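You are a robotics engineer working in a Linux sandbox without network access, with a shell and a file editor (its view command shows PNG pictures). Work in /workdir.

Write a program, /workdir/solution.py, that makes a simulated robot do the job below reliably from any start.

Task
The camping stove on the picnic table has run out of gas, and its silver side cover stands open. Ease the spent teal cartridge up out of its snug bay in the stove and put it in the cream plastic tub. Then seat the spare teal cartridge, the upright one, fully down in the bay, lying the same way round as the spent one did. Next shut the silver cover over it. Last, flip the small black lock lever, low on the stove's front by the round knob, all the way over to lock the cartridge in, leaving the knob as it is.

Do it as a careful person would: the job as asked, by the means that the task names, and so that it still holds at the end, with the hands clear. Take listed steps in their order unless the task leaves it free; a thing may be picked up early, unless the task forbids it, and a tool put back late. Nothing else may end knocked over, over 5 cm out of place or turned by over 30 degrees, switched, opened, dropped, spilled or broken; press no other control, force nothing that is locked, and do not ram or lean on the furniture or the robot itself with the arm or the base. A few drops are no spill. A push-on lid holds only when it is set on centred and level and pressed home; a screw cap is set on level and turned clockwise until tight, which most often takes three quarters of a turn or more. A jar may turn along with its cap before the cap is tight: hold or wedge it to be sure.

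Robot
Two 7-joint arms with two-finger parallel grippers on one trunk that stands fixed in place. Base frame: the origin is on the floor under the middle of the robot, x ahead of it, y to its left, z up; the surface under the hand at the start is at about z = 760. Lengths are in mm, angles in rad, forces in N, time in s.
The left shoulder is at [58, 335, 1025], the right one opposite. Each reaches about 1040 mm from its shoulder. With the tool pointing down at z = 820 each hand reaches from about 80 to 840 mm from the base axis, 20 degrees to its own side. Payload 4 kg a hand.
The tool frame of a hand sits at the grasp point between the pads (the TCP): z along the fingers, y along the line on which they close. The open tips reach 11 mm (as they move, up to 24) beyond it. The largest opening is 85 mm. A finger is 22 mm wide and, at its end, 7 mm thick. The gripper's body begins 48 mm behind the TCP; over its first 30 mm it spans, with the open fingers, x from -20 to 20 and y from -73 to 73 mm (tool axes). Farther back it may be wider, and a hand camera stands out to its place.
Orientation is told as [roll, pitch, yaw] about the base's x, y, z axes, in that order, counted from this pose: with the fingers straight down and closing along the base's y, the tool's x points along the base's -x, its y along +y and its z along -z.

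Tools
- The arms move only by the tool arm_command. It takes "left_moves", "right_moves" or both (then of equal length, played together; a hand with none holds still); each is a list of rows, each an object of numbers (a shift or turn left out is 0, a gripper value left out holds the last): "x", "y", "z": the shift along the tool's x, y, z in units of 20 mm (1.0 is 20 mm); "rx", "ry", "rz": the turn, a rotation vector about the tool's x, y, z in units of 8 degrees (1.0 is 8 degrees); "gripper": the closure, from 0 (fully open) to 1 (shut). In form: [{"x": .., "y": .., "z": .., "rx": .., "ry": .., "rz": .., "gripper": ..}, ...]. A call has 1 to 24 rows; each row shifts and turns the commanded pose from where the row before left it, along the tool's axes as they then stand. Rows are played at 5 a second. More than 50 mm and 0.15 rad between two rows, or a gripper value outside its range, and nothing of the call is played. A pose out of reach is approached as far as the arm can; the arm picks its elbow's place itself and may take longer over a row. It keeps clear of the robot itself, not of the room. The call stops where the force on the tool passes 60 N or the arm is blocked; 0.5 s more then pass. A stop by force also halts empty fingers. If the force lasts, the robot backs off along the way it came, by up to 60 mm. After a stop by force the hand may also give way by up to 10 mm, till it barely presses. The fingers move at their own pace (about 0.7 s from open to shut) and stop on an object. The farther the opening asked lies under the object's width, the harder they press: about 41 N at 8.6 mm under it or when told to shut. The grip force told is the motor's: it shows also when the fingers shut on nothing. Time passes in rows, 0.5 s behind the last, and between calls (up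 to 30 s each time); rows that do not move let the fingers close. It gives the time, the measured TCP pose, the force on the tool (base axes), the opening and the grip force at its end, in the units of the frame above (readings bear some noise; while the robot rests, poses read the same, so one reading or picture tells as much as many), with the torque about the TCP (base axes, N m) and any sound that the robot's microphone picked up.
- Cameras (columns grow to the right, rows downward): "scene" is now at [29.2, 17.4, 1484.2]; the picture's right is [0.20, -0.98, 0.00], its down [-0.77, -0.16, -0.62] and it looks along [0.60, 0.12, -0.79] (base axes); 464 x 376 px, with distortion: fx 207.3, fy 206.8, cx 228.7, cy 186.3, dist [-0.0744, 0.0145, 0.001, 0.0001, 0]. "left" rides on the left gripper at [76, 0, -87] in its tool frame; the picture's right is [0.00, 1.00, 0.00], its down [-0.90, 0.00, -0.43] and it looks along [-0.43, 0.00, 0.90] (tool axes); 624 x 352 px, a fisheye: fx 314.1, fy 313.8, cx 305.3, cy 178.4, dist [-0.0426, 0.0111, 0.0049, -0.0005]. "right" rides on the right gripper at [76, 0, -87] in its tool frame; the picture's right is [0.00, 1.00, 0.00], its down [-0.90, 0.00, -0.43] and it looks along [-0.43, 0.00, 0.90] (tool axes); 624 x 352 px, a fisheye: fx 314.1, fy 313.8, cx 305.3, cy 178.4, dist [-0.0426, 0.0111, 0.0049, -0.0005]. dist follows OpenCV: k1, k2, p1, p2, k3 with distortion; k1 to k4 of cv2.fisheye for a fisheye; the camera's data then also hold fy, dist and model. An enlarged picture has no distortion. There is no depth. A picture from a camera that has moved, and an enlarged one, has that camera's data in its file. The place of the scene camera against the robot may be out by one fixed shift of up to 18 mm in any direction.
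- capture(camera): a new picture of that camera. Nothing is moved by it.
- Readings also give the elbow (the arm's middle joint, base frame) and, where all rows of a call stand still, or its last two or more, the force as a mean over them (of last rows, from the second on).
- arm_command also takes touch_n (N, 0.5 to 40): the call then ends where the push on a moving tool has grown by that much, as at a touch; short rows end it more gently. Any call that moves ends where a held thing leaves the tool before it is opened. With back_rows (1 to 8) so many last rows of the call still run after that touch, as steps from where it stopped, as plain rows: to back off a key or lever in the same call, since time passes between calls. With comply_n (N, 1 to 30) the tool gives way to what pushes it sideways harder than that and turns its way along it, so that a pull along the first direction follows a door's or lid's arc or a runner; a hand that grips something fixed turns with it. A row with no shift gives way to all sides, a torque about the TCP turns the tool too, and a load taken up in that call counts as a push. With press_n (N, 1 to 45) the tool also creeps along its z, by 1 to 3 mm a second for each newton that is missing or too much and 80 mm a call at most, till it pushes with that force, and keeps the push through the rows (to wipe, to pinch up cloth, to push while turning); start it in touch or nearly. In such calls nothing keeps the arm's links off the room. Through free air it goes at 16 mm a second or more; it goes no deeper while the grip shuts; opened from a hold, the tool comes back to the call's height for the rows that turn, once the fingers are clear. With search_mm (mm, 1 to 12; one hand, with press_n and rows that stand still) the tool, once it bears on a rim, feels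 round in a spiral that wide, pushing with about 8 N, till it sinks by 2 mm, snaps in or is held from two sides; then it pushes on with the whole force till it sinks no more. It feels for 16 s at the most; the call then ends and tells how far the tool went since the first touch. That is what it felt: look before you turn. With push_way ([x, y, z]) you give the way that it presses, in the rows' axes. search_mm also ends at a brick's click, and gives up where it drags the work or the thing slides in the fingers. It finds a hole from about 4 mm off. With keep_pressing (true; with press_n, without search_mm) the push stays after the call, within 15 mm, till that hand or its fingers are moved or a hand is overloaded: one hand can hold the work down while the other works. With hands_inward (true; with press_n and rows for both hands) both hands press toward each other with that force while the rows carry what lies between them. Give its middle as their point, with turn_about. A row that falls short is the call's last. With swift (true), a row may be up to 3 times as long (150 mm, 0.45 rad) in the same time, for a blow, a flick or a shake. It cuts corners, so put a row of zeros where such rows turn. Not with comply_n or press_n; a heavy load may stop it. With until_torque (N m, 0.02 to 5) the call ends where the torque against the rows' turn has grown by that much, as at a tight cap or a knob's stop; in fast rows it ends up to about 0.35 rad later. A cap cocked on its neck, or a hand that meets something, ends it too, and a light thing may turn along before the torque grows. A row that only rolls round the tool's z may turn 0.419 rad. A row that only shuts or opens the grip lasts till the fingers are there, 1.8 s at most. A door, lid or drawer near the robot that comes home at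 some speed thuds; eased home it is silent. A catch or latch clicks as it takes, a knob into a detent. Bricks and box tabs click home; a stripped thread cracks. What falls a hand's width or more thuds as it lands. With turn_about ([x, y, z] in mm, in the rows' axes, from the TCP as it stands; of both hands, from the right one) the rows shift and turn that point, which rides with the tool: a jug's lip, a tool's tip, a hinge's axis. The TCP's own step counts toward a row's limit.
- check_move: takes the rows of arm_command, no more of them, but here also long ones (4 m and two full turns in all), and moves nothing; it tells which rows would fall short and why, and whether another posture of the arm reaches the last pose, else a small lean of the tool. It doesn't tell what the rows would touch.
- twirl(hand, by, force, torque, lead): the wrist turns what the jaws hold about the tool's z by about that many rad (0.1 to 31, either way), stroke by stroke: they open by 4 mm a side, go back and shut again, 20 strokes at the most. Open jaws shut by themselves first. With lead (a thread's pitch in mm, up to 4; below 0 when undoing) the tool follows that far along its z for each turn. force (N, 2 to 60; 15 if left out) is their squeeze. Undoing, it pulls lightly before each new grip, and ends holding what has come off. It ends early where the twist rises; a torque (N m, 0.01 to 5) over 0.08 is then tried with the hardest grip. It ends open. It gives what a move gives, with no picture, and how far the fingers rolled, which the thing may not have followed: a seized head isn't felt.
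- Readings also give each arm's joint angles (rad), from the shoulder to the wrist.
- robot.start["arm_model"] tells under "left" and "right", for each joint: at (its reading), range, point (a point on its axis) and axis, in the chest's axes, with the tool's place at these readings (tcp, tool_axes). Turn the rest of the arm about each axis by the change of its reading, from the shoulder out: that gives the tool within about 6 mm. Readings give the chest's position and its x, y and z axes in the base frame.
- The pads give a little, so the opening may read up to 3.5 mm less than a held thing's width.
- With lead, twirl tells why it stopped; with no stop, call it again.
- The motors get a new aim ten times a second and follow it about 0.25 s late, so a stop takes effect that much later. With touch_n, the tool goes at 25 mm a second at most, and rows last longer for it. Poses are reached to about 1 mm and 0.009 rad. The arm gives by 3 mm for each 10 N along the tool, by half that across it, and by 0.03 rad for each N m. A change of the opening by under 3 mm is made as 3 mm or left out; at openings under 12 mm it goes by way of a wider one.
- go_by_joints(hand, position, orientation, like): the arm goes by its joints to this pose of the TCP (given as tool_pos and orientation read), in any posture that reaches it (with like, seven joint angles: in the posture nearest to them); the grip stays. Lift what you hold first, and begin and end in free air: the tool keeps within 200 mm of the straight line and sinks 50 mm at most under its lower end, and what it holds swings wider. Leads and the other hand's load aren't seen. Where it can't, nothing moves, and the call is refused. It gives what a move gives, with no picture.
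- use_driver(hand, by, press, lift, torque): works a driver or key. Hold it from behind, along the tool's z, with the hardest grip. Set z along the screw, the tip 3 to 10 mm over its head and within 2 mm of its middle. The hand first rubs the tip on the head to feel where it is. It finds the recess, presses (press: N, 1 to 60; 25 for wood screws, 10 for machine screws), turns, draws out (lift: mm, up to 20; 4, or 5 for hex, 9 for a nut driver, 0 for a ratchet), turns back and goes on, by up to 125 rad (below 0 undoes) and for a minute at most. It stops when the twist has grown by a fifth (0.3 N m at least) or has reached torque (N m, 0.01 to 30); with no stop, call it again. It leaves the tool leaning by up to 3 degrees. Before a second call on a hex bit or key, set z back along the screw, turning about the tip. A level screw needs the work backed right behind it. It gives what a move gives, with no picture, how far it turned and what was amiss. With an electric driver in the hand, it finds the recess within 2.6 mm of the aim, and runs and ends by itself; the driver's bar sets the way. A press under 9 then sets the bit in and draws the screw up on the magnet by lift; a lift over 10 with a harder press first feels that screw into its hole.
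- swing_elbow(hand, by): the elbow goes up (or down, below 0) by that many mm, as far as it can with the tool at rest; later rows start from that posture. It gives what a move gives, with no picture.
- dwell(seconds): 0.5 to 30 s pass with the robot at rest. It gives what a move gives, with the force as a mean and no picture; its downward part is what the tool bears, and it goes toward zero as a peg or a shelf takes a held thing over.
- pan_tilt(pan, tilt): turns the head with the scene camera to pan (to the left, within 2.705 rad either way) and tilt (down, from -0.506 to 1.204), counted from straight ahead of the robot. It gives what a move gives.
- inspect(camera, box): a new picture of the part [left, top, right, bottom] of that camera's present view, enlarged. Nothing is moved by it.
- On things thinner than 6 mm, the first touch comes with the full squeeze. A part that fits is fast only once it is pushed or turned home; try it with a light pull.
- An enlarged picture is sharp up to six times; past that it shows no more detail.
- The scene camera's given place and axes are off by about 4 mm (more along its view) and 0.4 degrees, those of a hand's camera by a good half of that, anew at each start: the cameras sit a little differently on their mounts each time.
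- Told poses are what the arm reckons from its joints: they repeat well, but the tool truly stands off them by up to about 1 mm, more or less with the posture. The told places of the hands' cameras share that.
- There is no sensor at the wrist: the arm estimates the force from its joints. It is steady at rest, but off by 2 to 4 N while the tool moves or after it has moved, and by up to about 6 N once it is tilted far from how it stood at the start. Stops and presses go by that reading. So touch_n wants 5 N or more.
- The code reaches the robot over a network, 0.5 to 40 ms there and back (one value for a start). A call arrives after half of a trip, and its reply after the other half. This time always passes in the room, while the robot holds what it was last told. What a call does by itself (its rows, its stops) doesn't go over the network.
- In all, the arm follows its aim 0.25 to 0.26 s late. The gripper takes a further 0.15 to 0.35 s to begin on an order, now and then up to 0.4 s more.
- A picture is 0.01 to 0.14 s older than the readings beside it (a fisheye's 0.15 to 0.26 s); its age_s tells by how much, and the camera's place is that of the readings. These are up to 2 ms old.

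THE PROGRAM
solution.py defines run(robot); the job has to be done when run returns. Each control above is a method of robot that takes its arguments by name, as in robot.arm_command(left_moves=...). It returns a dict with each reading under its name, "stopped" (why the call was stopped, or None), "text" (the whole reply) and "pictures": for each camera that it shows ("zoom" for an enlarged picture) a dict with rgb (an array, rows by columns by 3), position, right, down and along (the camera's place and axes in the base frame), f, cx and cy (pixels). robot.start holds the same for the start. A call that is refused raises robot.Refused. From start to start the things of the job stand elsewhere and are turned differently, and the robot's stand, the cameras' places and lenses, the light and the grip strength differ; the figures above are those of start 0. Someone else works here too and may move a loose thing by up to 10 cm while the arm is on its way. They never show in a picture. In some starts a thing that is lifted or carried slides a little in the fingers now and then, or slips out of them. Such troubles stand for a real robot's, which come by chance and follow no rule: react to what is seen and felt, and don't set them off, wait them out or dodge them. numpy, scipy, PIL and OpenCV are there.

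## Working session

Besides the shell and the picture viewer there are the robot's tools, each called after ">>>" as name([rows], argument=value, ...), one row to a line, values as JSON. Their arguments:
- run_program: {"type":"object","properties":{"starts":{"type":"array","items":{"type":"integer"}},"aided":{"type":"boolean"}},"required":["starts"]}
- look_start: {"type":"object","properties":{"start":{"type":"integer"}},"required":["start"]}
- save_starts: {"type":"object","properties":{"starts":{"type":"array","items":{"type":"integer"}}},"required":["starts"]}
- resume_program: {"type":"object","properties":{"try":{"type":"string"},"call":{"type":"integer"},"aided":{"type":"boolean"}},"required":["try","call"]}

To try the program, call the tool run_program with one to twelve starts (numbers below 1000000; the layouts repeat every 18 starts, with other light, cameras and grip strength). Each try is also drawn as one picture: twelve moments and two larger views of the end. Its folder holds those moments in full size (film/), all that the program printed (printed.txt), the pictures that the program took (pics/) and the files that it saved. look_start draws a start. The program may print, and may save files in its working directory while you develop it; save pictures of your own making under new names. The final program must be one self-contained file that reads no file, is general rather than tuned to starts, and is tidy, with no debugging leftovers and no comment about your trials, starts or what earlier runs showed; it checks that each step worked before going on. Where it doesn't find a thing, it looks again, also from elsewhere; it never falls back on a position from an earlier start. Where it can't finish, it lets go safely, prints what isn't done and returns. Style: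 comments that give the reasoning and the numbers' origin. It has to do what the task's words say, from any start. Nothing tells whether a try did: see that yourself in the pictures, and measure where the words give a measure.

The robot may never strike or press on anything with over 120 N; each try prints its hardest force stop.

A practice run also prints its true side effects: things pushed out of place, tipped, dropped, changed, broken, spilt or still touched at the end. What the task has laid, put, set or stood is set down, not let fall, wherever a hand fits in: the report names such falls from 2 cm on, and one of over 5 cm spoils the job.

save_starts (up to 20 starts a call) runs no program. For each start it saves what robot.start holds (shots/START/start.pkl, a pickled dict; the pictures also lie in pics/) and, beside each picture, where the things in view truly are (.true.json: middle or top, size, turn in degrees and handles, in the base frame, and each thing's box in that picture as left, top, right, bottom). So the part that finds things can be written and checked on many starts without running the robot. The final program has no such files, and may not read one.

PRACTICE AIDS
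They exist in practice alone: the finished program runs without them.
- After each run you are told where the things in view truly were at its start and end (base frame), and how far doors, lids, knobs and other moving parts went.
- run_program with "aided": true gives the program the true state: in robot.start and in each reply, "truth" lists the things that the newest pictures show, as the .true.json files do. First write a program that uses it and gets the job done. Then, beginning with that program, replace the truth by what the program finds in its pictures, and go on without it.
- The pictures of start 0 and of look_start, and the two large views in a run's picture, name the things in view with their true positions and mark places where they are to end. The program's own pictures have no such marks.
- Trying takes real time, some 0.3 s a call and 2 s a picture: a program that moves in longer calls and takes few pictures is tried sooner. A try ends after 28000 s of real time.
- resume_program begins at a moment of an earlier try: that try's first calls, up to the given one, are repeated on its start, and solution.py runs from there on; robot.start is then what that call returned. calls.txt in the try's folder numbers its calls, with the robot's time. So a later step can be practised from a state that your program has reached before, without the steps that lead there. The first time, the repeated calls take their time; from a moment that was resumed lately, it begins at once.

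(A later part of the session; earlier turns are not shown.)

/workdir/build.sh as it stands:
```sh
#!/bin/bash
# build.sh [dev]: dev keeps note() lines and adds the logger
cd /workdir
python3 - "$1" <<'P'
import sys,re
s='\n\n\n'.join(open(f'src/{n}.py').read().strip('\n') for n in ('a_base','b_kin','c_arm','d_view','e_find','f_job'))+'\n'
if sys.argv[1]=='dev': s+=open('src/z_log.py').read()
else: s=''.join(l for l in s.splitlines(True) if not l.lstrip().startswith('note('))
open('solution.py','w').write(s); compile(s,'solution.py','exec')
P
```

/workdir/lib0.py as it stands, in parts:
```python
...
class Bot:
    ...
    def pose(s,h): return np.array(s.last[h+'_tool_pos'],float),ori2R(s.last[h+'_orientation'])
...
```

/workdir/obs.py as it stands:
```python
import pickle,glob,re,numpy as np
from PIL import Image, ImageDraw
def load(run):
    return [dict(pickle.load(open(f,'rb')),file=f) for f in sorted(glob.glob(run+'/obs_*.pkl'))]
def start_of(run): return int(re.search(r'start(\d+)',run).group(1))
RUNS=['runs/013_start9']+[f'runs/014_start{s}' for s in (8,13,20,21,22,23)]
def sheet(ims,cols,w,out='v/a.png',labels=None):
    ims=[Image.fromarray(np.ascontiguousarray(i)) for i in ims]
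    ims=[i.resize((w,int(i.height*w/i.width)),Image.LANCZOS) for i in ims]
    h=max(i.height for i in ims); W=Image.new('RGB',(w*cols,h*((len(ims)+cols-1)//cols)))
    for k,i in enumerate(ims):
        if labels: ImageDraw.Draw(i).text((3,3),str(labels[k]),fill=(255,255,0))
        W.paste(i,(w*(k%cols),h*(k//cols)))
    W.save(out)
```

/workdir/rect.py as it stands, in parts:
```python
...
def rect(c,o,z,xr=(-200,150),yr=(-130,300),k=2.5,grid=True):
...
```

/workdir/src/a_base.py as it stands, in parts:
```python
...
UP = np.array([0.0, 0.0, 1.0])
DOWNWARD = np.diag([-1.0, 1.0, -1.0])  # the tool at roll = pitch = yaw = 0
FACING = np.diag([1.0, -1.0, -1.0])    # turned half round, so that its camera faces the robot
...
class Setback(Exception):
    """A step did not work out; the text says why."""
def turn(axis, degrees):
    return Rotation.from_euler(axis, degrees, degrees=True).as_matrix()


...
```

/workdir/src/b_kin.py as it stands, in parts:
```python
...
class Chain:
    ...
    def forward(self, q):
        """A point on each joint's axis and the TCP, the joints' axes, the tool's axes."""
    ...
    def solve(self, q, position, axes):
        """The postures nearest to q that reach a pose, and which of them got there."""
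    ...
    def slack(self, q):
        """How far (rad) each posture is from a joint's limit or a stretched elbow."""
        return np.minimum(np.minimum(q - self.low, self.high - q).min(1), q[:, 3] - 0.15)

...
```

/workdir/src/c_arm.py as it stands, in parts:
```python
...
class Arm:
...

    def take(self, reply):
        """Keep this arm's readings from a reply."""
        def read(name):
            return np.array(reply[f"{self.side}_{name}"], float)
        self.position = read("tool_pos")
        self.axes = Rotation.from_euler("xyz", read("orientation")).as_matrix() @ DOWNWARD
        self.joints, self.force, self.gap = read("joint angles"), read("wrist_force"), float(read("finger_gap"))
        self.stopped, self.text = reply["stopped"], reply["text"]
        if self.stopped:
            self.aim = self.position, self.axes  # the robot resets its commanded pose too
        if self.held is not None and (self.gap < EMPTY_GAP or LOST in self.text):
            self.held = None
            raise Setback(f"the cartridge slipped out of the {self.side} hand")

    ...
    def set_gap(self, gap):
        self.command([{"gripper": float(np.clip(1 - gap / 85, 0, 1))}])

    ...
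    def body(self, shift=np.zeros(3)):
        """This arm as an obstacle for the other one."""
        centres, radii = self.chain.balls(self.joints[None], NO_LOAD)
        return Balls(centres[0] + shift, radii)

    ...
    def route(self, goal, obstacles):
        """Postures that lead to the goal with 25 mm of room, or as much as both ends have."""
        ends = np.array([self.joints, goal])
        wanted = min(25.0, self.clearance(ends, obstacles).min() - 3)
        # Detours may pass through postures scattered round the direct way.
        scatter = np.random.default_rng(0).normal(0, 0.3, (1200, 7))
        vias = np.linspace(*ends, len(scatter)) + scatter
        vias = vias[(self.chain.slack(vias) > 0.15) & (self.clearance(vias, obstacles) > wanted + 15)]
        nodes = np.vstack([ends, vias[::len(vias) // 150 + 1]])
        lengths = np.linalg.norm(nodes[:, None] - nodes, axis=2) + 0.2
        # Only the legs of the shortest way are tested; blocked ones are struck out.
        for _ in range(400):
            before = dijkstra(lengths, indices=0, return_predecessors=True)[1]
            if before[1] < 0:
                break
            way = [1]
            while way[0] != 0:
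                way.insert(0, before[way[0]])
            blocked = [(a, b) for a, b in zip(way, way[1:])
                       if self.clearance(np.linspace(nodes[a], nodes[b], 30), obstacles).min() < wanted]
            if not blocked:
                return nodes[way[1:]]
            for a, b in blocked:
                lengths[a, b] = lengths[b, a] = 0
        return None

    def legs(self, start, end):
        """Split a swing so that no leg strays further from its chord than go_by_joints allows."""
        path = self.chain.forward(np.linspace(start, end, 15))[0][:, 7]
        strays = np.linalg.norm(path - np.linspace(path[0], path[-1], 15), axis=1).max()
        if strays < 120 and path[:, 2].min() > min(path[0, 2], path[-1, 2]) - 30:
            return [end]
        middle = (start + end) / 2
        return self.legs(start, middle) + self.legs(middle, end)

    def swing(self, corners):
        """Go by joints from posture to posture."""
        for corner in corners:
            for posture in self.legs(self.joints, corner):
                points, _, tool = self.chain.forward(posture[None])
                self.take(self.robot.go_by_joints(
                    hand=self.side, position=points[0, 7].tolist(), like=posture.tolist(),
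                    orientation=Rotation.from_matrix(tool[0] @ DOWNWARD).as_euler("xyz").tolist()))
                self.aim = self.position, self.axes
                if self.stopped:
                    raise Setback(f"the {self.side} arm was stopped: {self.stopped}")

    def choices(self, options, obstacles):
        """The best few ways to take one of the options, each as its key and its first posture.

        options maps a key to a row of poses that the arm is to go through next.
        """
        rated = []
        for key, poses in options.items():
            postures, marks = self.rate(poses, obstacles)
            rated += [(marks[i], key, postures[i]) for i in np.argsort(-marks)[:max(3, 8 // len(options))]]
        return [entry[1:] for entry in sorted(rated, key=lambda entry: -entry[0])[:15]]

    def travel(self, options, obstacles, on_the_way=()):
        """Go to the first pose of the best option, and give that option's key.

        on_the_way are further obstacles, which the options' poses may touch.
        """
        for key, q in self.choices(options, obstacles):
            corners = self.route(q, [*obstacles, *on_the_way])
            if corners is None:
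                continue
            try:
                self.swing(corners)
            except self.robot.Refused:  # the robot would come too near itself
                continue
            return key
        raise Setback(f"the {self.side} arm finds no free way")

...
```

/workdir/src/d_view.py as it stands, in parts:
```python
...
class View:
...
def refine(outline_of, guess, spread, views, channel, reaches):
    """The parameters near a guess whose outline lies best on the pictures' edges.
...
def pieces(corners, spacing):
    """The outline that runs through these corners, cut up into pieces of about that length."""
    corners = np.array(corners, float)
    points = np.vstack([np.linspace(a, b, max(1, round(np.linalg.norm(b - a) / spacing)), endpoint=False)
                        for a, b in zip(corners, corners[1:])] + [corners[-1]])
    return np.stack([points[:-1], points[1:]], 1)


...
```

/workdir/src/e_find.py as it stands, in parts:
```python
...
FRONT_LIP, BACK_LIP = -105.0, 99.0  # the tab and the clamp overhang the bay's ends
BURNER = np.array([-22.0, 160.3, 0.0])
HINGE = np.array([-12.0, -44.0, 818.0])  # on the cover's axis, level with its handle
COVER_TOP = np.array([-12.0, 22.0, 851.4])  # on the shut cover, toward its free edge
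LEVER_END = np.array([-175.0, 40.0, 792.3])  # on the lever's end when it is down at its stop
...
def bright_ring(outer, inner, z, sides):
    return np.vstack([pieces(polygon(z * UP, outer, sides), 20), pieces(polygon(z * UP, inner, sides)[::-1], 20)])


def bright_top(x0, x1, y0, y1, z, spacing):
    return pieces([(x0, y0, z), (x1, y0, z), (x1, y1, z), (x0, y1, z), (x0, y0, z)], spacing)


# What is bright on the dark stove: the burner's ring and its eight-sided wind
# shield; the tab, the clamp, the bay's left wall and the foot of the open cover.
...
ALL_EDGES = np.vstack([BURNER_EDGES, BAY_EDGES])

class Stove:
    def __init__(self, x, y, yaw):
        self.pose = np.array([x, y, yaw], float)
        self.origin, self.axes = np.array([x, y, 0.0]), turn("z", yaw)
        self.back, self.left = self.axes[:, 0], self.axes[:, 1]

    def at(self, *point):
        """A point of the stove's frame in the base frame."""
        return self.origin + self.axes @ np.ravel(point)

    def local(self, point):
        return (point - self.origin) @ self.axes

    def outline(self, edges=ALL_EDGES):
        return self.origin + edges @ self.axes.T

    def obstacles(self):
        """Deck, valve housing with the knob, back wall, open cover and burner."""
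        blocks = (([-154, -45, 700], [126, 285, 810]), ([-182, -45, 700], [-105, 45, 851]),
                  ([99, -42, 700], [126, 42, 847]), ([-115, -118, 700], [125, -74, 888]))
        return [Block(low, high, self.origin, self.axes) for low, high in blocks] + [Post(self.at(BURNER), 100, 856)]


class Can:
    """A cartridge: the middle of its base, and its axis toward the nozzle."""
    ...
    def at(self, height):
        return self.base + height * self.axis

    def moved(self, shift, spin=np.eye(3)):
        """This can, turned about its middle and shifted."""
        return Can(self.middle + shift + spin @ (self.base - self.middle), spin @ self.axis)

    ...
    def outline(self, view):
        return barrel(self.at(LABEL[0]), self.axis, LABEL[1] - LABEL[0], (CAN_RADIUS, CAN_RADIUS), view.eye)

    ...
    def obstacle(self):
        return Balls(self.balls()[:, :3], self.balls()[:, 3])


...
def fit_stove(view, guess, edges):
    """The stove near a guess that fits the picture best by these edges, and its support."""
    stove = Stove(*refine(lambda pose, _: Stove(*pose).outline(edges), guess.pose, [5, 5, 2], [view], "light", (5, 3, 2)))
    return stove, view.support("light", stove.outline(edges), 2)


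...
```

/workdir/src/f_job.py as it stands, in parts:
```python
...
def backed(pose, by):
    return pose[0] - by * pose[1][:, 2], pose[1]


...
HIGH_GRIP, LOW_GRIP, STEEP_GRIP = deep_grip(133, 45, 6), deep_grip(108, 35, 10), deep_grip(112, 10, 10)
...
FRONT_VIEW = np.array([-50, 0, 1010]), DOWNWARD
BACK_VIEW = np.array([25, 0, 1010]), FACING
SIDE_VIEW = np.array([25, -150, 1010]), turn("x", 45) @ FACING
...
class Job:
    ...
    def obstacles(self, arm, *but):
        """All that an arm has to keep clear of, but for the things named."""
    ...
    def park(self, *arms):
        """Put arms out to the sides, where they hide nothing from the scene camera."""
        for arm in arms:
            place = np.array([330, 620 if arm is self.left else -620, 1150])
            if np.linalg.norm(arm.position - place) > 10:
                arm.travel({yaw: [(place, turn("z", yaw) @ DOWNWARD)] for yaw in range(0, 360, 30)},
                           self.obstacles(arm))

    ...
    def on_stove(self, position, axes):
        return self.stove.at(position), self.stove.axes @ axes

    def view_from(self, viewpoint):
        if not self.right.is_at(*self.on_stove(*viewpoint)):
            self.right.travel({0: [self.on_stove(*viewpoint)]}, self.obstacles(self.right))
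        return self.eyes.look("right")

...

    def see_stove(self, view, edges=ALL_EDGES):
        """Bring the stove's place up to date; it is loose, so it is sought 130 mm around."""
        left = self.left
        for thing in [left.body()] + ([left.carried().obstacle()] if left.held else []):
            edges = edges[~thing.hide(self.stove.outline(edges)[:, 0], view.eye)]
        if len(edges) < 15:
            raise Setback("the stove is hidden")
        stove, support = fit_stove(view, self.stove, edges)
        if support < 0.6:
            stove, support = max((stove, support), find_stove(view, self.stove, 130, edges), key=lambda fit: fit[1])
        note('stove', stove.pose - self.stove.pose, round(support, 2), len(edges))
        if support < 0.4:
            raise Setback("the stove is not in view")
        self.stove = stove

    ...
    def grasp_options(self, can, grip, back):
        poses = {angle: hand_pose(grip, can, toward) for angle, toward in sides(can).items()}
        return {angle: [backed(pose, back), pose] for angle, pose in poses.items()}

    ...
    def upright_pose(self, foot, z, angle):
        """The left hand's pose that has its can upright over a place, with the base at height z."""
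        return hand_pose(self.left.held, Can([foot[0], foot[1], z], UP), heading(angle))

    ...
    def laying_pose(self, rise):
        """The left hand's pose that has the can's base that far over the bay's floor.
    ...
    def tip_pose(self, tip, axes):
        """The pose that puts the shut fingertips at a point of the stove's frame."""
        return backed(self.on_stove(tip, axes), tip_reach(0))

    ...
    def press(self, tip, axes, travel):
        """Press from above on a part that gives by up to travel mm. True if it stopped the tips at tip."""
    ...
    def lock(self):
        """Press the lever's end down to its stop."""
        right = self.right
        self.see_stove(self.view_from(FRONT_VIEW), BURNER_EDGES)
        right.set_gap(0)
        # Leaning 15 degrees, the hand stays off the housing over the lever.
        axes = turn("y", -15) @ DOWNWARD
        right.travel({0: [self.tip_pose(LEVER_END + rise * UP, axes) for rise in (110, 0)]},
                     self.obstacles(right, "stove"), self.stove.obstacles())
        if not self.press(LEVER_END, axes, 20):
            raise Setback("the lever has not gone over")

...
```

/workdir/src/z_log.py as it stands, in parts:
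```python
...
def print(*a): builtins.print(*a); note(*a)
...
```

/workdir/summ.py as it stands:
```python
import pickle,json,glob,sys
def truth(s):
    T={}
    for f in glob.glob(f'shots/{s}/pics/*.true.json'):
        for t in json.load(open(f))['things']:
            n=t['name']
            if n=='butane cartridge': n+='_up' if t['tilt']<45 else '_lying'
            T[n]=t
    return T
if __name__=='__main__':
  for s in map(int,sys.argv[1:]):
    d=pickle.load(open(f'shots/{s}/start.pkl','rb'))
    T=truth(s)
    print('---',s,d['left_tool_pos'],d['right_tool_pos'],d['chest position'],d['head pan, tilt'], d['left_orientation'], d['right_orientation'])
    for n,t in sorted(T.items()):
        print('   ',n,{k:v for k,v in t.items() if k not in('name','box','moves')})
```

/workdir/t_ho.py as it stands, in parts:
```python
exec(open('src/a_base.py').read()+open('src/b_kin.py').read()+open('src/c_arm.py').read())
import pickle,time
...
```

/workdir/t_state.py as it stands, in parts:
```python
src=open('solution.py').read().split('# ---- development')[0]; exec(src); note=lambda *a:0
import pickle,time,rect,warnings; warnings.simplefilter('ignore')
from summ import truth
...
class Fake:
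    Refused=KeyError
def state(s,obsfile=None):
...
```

View /workdir/v/a.png

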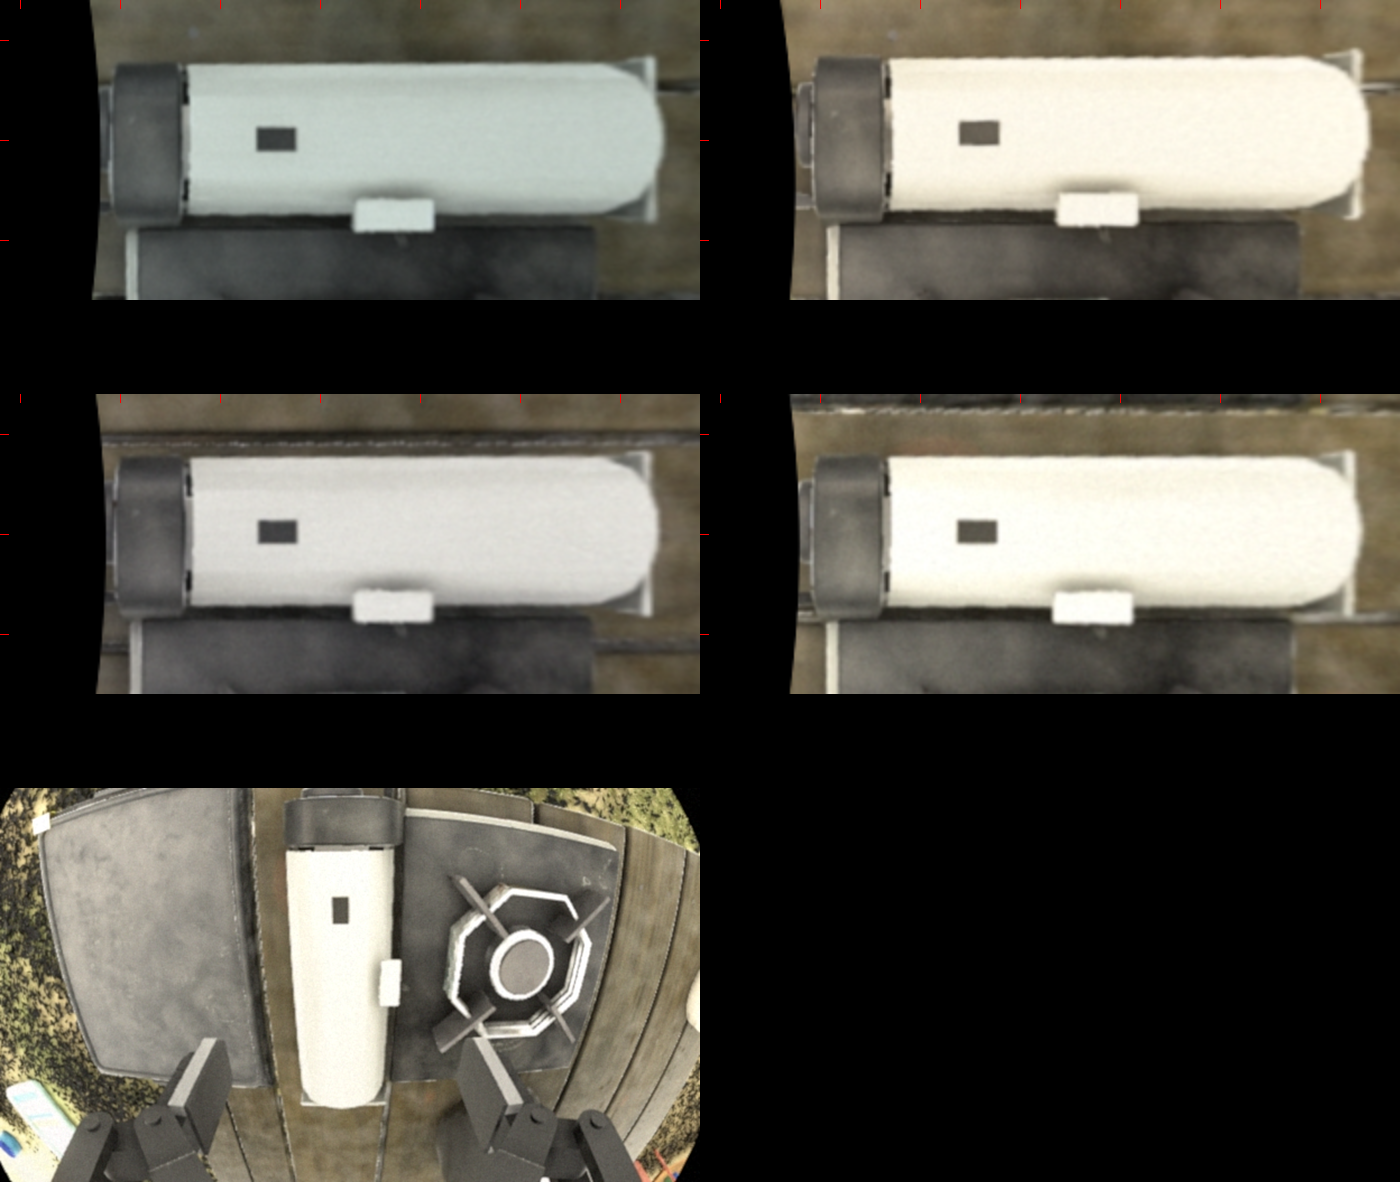

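```bash
cd /workdir && python3 - <<'E'
def edit(p,*pairs):
    s=open(p).read()
    for a,b in pairs:
        if isinstance(a,tuple): a=s[s.index(a[0]):s.index(a[1])]
        assert s.count(a)==1,(a,s.count(a)); s=s.replace(a,b)
    open(p,'w').write(s)
open('ed.py','w').write('''def edit(p,*pairs):
    s=open(p).read()
    for a,b in pairs:
        if isinstance(a,tuple): a=s[s.index(a[0]):s.index(a[1],s.index(a[0]))]
        assert s.count(a)==1,(a,s.count(a)); s=s.replace(a,b)
    open(p,'w').write(s)
''')
edit('src/c_arm.py',
(('    def legs(self, start, end):','    def choices('),'''    def swing(self, goal, halvings=3):
        """Go straight to a posture by the joints, in halves where that is too far for one call."""
        points, _, tool = self.chain.forward(np.linspace(self.joints, goal, 15))
        path = points[:, 7]
        # go_by_joints keeps within 200 mm of the chord and 50 mm under its lower end.
        strays = np.linalg.norm(path - np.linspace(path[0], path[-1], 15), axis=1).max()
        if halvings == 0 or strays < 120 and path[:, 2].min() > min(path[0, 2], path[-1, 2]) - 30:
            try:
                reply = self.robot.go_by_joints(
                    hand=self.side, position=path[-1].tolist(), like=goal.tolist(),
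                    orientation=Rotation.from_matrix(tool[-1] @ DOWNWARD).as_euler("xyz").tolist())
            except self.robot.Refused:
                if halvings == 0:
                    raise
            else:
                self.take(reply, by_joints=True)
                if self.stopped:
                    raise Setback(f"the {self.side} arm was stopped: {self.stopped}")
                return
        self.swing((self.joints + goal) / 2, halvings - 1)
        self.swing(goal, halvings - 1)

'''),
('''                self.swing(corners)
''','''                for corner in corners:
                    self.swing(corner)
'''),
('def take(self, reply):','def take(self, reply, by_joints=False):'),
('''        if self.stopped:
            self.aim = self.position, self.axes  # the robot resets its commanded pose too
''','''        if self.stopped or by_joints:
            self.aim = self.position, self.axes  # the robot resets its commanded pose too
'''),
('''        # Only the legs of the shortest''','''        if self.held:
            # A load is carried low, in case it slips: 100 mm of needless height count as one radian.
            middles = ((nodes[:, None] + nodes) / 2).reshape(-1, 7)
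            heights = self.chain.forward(middles)[0][:, 7, 2].reshape(lengths.shape)
            peaks = np.maximum(heights, heights.diagonal())
            lengths += np.maximum(peaks - heights.diagonal()[:2].max(), 0) / 100
        # Only the legs of the shortest'''))
edit('src/e_find.py',
(('# What is bright on the dark stove','class Stove:'),'''# What is bright on the dark stove: the burner's ring and its eight-sided wind shield.
BURNER_EDGES = BURNER + np.vstack([bright_ring(33.3, 26.6, 839, 16), bright_ring(70, 64.2, 846, 8)])
# While it is open: also the tab, the clamp, the bay's left wall and the foot of the cover.
OPEN_EDGES = np.vstack([
    BURNER_EDGES, bright_top(-118, FRONT_LIP, -20, 20, 836, 6), bright_top(BACK_LIP, 117, -8.6, 8.6, 846, 6),
    pieces([(-100, 38, 816), (100, 38, 816)], 16), pieces([(100, 41.6, 816), (-100, 41.6, 816)], 16),
    pieces([(100, -46.7, 817), (-100, -46.7, 817)], 12)])
# When it is shut: the cover's sides and front end.
SHUT_EDGES = np.vstack([
    BURNER_EDGES, pieces([(90, 41.6, 817), (-115, 41.6, 817), (-115, -46.7, 817), (90, -46.7, 817)], 8)])


'''),
('edges=ALL_EDGES','edges=OPEN_EDGES'))
edit('src/f_job.py',
('edges=ALL_EDGES','edges=OPEN_EDGES'),
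(('        self.see_stove(self.view_from(FRONT_VIEW), BURNER_EDGES)','            raise Setback("the lever has not'),'''        self.see_stove(self.view_from(FRONT_VIEW), SHUT_EDGES)
        right.set_gap(0)
        # The hand leans away from the housing over the lever. Close before the right
        # shoulder the elbow cannot fold that far, so it may lean to the left instead.
        leans = [turn("yx", angles) @ DOWNWARD for angles in ((-15, 0), (-10, -6), (-7, -12))]
        options = {k: [self.tip_pose(LEVER_END + rise * UP, axes) for rise in (110, 0)] for k, axes in enumerate(leans)}
        chosen = right.travel(options, self.obstacles(right, "stove"), self.stove.obstacles())
        if not self.press(LEVER_END, leans[chosen], 20):
'''))
E
./build.sh dev; cat > t_reach.py <<'E'
exec(open('t_state.py').read())
import sys
def fake_swing(self,goal,h=0):
    self.top=max(getattr(self,'top',0),self.chain.forward(np.linspace(self.joints,goal,20))[0][:,7,2].max()); self.n=getattr(self,'n',0)+1
    self.joints=goal; p,_,t=self.chain.forward(self.joints[None]); self.position,self.axes=p[0,7],t[0]; self.aim=self.position,self.axes
Arm.swing=fake_swing
def goto(arm,pose):
    q,ok=arm.chain.solve(arm.joints[None],*pose); q,ok=arm.chain.solve(q,*pose); fake_swing(arm,q[0]); return f'{arm.chain.slack(q)[0]:.1f}'+('' if ok[0] else '!')
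def tr(arm,opt,ob,way=()):
    arm.top=arm.n=0
    try: k=arm.travel(opt,ob,way); return k,f'{k}/{arm.chain.slack(arm.joints[None])[0]:.1f}/{arm.n}'+(f'/z{arm.top:.0f} ' if arm.held else ' ')
    except Setback: return list(opt)[0],'NONE '
for s in range(18):
    J=state(s); L,R=J.left,J.right; t0=time.time(); o=J.stove.origin; J.park(L,R)
    out=f'{s:2d} '
    for v in (FRONT_VIEW,BACK_VIEW): tr(R,{0:[J.on_stove(*v)]},J.obstacles(R))
    ax=turn('x',-5)@FACING; goto(R,(o+[0,-3,830],ax))
    lifted=J.cans['spent'].moved(45*UP,turn('y',12)); opt=J.grasp_options(lifted,HIGH_GRIP,50); del opt[0]; J.in_hand='spent'
    k,m=tr(L,opt,J.obstacles(L,'spent','arm')+[R.body(45*UP)],[R.body(),J.cans['spent'].obstacle()]); out+=' HO '+m
    goto(L,opt[k][1]); L.held=HIGH_GRIP; goto(R,(o+[0,-3,975],ax))
    tr(R,{0:[J.on_stove(*SIDE_VIEW)]},J.obstacles(R,'spent')+[lifted.obstacle()])[1]; goto(L,(L.position+110*UP,L.axes))
    opt={a:[J.upright_pose(J.tub,z,a) for z in (935,760)] for a in range(-180,180,15)}
    k,m=tr(L,opt,J.obstacles(L,'tub'),J.obstacles(L)); out+='TUB '+m
    goto(L,backed(opt[k][1],90)); L.held=None; J.cans['spent']=Can(J.tub+764*UP,UP); J.park(L,R); J.in_hand='spare'
    opt=J.grasp_options(J.cans['spare'],LOW_GRIP,170); k,m=tr(L,opt,J.obstacles(L,'spare'),[J.cans['spare'].obstacle()]); out+='SP '+m
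    goto(L,(opt[k][1][0]+110*UP,opt[k][1][1])); L.held=LOW_GRIP
    tr(R,{0:[J.on_stove(*SIDE_VIEW)]},J.obstacles(R,'spare'))[1]
    out+='LAY '+tr(L,{0:[J.laying_pose(120),J.laying_pose(0)]},J.obstacles(L,'stove'),J.stove.obstacles())[1]
    L.held=None; J.cans['spare']=Can(o+[88,-5,809],[-1,0,0]); J.park(L)
    tr(R,{0:[J.on_stove(*BACK_VIEW)]},J.obstacles(R)); out+='COV '+goto(R,J.tip_pose(HINGE+[0,-100,45],FACING))+' '+goto(R,J.tip_pose(COVER_TOP,FACING))+' '
    tr(R,{0:[J.on_stove(*FRONT_VIEW)]},J.obstacles(R))
    leans = [turn("yx", angles) @ DOWNWARD for angles in ((-15, 0), (-10, -6), (-7, -12))]
    out+='LEV '+tr(R,{k: [J.tip_pose(LEVER_END + rise * UP, axes) for rise in (110, 0)] for k, axes in enumerate(leans)},J.obstacles(R,'stove'),J.stove.obstacles())[1]
    print(out,f'{time.time()-t0:.0f}s')
print(leans[2][:,2])
E
python3 t_reach.py; cat > t3.py <<'E'
exec(open('t_state.py').read())
import obs
for run in ('023_start0','023_start1','023_start6','023_start7','023_start10','023_start3','022_start2','022_start5'):
    s=obs.start_of(run); O=[o for o in obs.load('runs/'+run) if o['camera']=='right']; st=Stove(*rect.bay(s)[:2],0)
    a=fit_stove(View(O[0]['pic']),st,OPEN_EDGES); b=fit_stove(View(O[-1]['pic']),Stove(*st.pose+[2,-2,-2]),SHUT_EDGES)
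    print(run,b[0].at(LEVER_END)-a[0].at(LEVER_END),b[0].pose[2].round(2),a[0].pose[2].round(2),round(b[1],2))
E
python3 t3.py
```

```text
 0  HO 15/0.6/2 TUB -60/0.8/2/z1072 SP -60/0.6/1 LAY 0/0.9/2/z1037 COV 1.0 0.9 LEV 2/0.8/1  2s
 1  HO 15/0.8/3 TUB -75/0.6/2/z1076 SP -60/0.9/1 LAY 0/1.0/2/z991 COV 0.8 0.9 LEV 2/0.6/1  2s
 2  HO 15/0.9/3 TUB -60/0.7/2/z1072 SP -75/0.6/1 LAY 0/0.9/3/z1003 COV 0.8 0.9 LEV 2/0.6/1  2s
 3  HO 15/0.9/2 TUB -75/0.5/3/z1072 SP -75/0.7/1 LAY 0/0.7/3/z1039 COV 0.6 0.7 LEV 2/0.4/1  2s
 4  HO 15/0.8/2 TUB -45/0.8/2/z1072 SP -60/0.9/1 LAY 0/1.0/3/z1028 COV 0.9 1.0 LEV 2/0.8/1  2s
 5  HO 15/0.7/2 TUB -90/0.5/3/z1077 SP -60/0.9/1 LAY 0/0.8/3/z1040 COV 0.8 0.9 LEV 2/0.7/1  2s
 6  HO 15/0.7/2 TUB -90/0.5/2/z1075 SP -60/0.8/1 LAY 0/1.0/3/z1009 COV 0.8 0.9 LEV 2/0.7/1  2s
 7  HO 15/0.5/2 TUB -90/0.5/2/z1085 SP -60/0.7/1 LAY 0/0.9/3/z1034 COV 0.8 0.9 LEV 2/0.9/1  2s
 8  HO 15/0.2/3 TUB 105/0.5/2/z1075 SP -30/0.5/2 LAY 0/0.6/2/z1040 COV 0.8 0.9 LEV 2/0.8/1  2s
 9  HO 15/1.0/2 TUB -15/0.8/2/z1100 SP -30/0.6/1 LAY 0/0.7/3/z1038 COV 1.0 1.0 LEV 2/0.7/1  2s
10  HO 15/0.4/2 TUB -60/0.7/2/z1072 SP -60/0.7/1 LAY 0/0.8/3/z1000 COV 0.7 0.9 LEV 2/0.9/1  2s
11  HO 15/0.6/2 TUB -60/0.8/2/z1072 SP -60/0.6/1 LAY 0/0.9/2/z1019 COV 1.0 0.9 LEV 2/0.8/1  2s
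12  HO 15/0.4/2 TUB 90/0.6/2/z1072 SP -60/0.5/1 LAY 0/0.9/3/z1000 COV 0.9 0.9 LEV 2/0.9/1  2s
13  HO 15/0.8/2 TUB -90/0.7/3/z1073 SP -60/0.9/1 LAY 0/0.8/3/z1053 COV 0.9 1.0 LEV 2/0.7/1  3s
14  HO 15/0.3/3 TUB -45/0.8/2/z1101 SP -45/1.0/1 LAY 0/0.8/3/z1007 COV 0.9 0.9 LEV 2/0.7/1  3s
15  HO 15/0.6/2 TUB -90/0.5/2/z1075 SP -60/0.8/1 LAY 0/0.9/3/z1003 COV 0.8 0.9 LEV 2/0.8/1  3s
16  HO 15/0.5/2 TUB -60/0.9/2/z1086 SP -60/0.7/1 LAY 0/1.0/3/z1042 COV 1.0 0.9 LEV 2/0.7/1  2s
17  HO 15/0.6/3 TUB -60/0.8/2/z1072 SP -60/0.9/1 LAY 0/0.9/3/z1003 COV 0.8 0.9 LEV 2/0.8/1  2s
[ 0.12 -0.21 -0.97]
023_start0 [ 2.06 -1.6  -0.  ] 0.63 -0.23 0.87
023_start1 [2.41 1.5  0.  ] -0.1 0.16 0.81
023_start6 [ 2.22 -2.18  0.  ] 0.9 -0.13 0.8
023_start7 [ 2.22 -2.65  0.  ] 0.36 -0.65 0.87
023_start10 [ 1.83 -1.25 -0.  ] 0.23 -0.05 0.56
023_start3 [ 1.82 -2.12 -0.  ] 0.89 0.14 0.79
022_start2 [ 2.55 -2.58 -0.  ] 0.87 -0.14 0.84
022_start5 [ 0.34 -0.13 -0.  ] 0.1 -0.1 0.87
```

```bash
cd /workdir && cat > t3.py <<'E'
exec(open('t_state.py').read())
import obs
D=[]
for run in ('023_start0','023_start1','023_start6','023_start7','023_start10','023_start3','022_start2','022_start5','021_start25'):
    s=obs.start_of(run); O=[o for o in obs.load('runs/'+run) if o['camera']=='right']; st=Stove(*rect.bay(s%18)[:2],0)
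    a=fit_stove(View(O[0]['pic']),st,OPEN_EDGES)[0]; v=View(O[-1]['pic']); D.append((a,v))
    def E(p): return a.outline(pieces([(90,p[0],817),(p[2],p[0],817),(p[2],p[1],817),(90,p[1],817)],8))
    print(run,refine(lambda p,_:E(p),[41.6,-46.7,-114],[5,5,5],[v],'light',(4,2,2)),(fit_stove(v,a,BURNER_EDGES)[0].at(BURNER)-a.at(BURNER)))
E
python3 t3.py
```

```text
Traceback (most recent call last):
  File "/workdir/t3.py", line 8, in <module>
    print(run,refine(lambda p,_:E(p),[41.6,-46.7,-114],[5,5,5],[v],'light',(4,2,2)),(fit_stove(v,a,BURNER_EDGES)[0].at(BURNER)-a.at(BURNER)))
              ~~~~~~^^^^^^^^^^^^^^^^^^^^^^^^^^^^^^^^^^^^^^^^^^^^^^^^^^^^^^^^^^^^^^^
  File "<string>", line 487, in refine
  File "<string>", line 484, in misses
ValueError: operands could not be broadcast together with shapes (53,2) (63,2) 
```

```bash
cd /workdir && python3 - <<'E'
s=open('t3.py').read()
s=s.replace("def E(p): return a.outline(pieces([(90,p[0],817),(p[2],p[0],817),(p[2],p[1],817),(90,p[1],817)],8))","def E(p): return a.outline(np.vstack([pieces([(90,41.6,817),(-110,41.6,817)],8)+[0,p[0]-41.6,0],pieces([(-114,35,817),(-114,-40,817)],8)+[p[2]+114,0,0],pieces([(-110,-46.7,817),(90,-46.7,817)],8)+[0,p[1]+46.7,0]]))")
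open('t3.py','w').write(s)
E
python3 t3.py
```

```text
023_start0 [  41.41  -44.26 -112.35] [0.02 0.48 0.  ]
023_start1 [  41.41  -45.13 -112.73] [0.89 1.76 0.  ]
023_start6 [  41.44  -43.92 -111.91] [-0.26  0.02  0.  ]
023_start7 [  40.52  -45.75 -111.3 ] [-0.08 -0.    0.  ]
023_start10 [  41.32  -43.14 -111.92] [-0.58 -1.49  0.  ]
023_start3 [  41.04  -44.15 -112.22] [-0.17 -0.9   0.  ]
022_start2 [  41.15  -44.05 -111.39] [ 0.04 -0.37  0.  ]
022_start5 [  41.01  -45.92 -114.15] [-0.24  1.31  0.  ]
021_start25 [  41.49  -44.76 -112.57] [0.12 1.   0.  ]
```

```bash
cd /workdir && python3 - <<'E'
from ed import edit
edit('src/e_find.py',('[(90, 41.6, 817), (-115, 41.6, 817), (-115, -46.7, 817), (90, -46.7, 817)]','[(90, 41.2, 817), (-112.3, 41.2, 817), (-112.3, -44.6, 817), (90, -44.6, 817)]'))
edit('src/f_job.py',
(('        # The hand leans away from the housing','            raise Setback("the lever has not'),'''        # The hand leans away from the housing over the lever, and a little to the
        # left: the right elbow cannot fold enough to bring it nearer to its shoulder.
        axes = turn("yx", [-10, -7]) @ DOWNWARD
        right.travel({0: [self.tip_pose(LEVER_END + rise * UP, axes) for rise in (110, 0)]},
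                     self.obstacles(right, "stove"), self.stove.obstacles())
        if not self.press(LEVER_END, axes, 20):
'''))
E
./build.sh dev; sed -i 's/for angles in ((-15, 0), (-10, -6), (-7, -12))/for angles in ((-10,-7),)/; s/print(leans\[2\].*//' t_reach.py; python3 t_reach.py | awk '{printf "%s ", $(NF-1)}'
```

```text
0/0.9/1 0/0.5/1 0/0.5/1 0/0.3/1 0/0.7/1 0/0.6/1 0/0.6/1 0/0.7/1 0/0.9/1 0/0.6/1 0/0.8/1 0/0.9/1 0/0.9/1 0/0.6/1 0/0.9/1 0/0.7/1 0/0.8/1 0/0.7/1 
```

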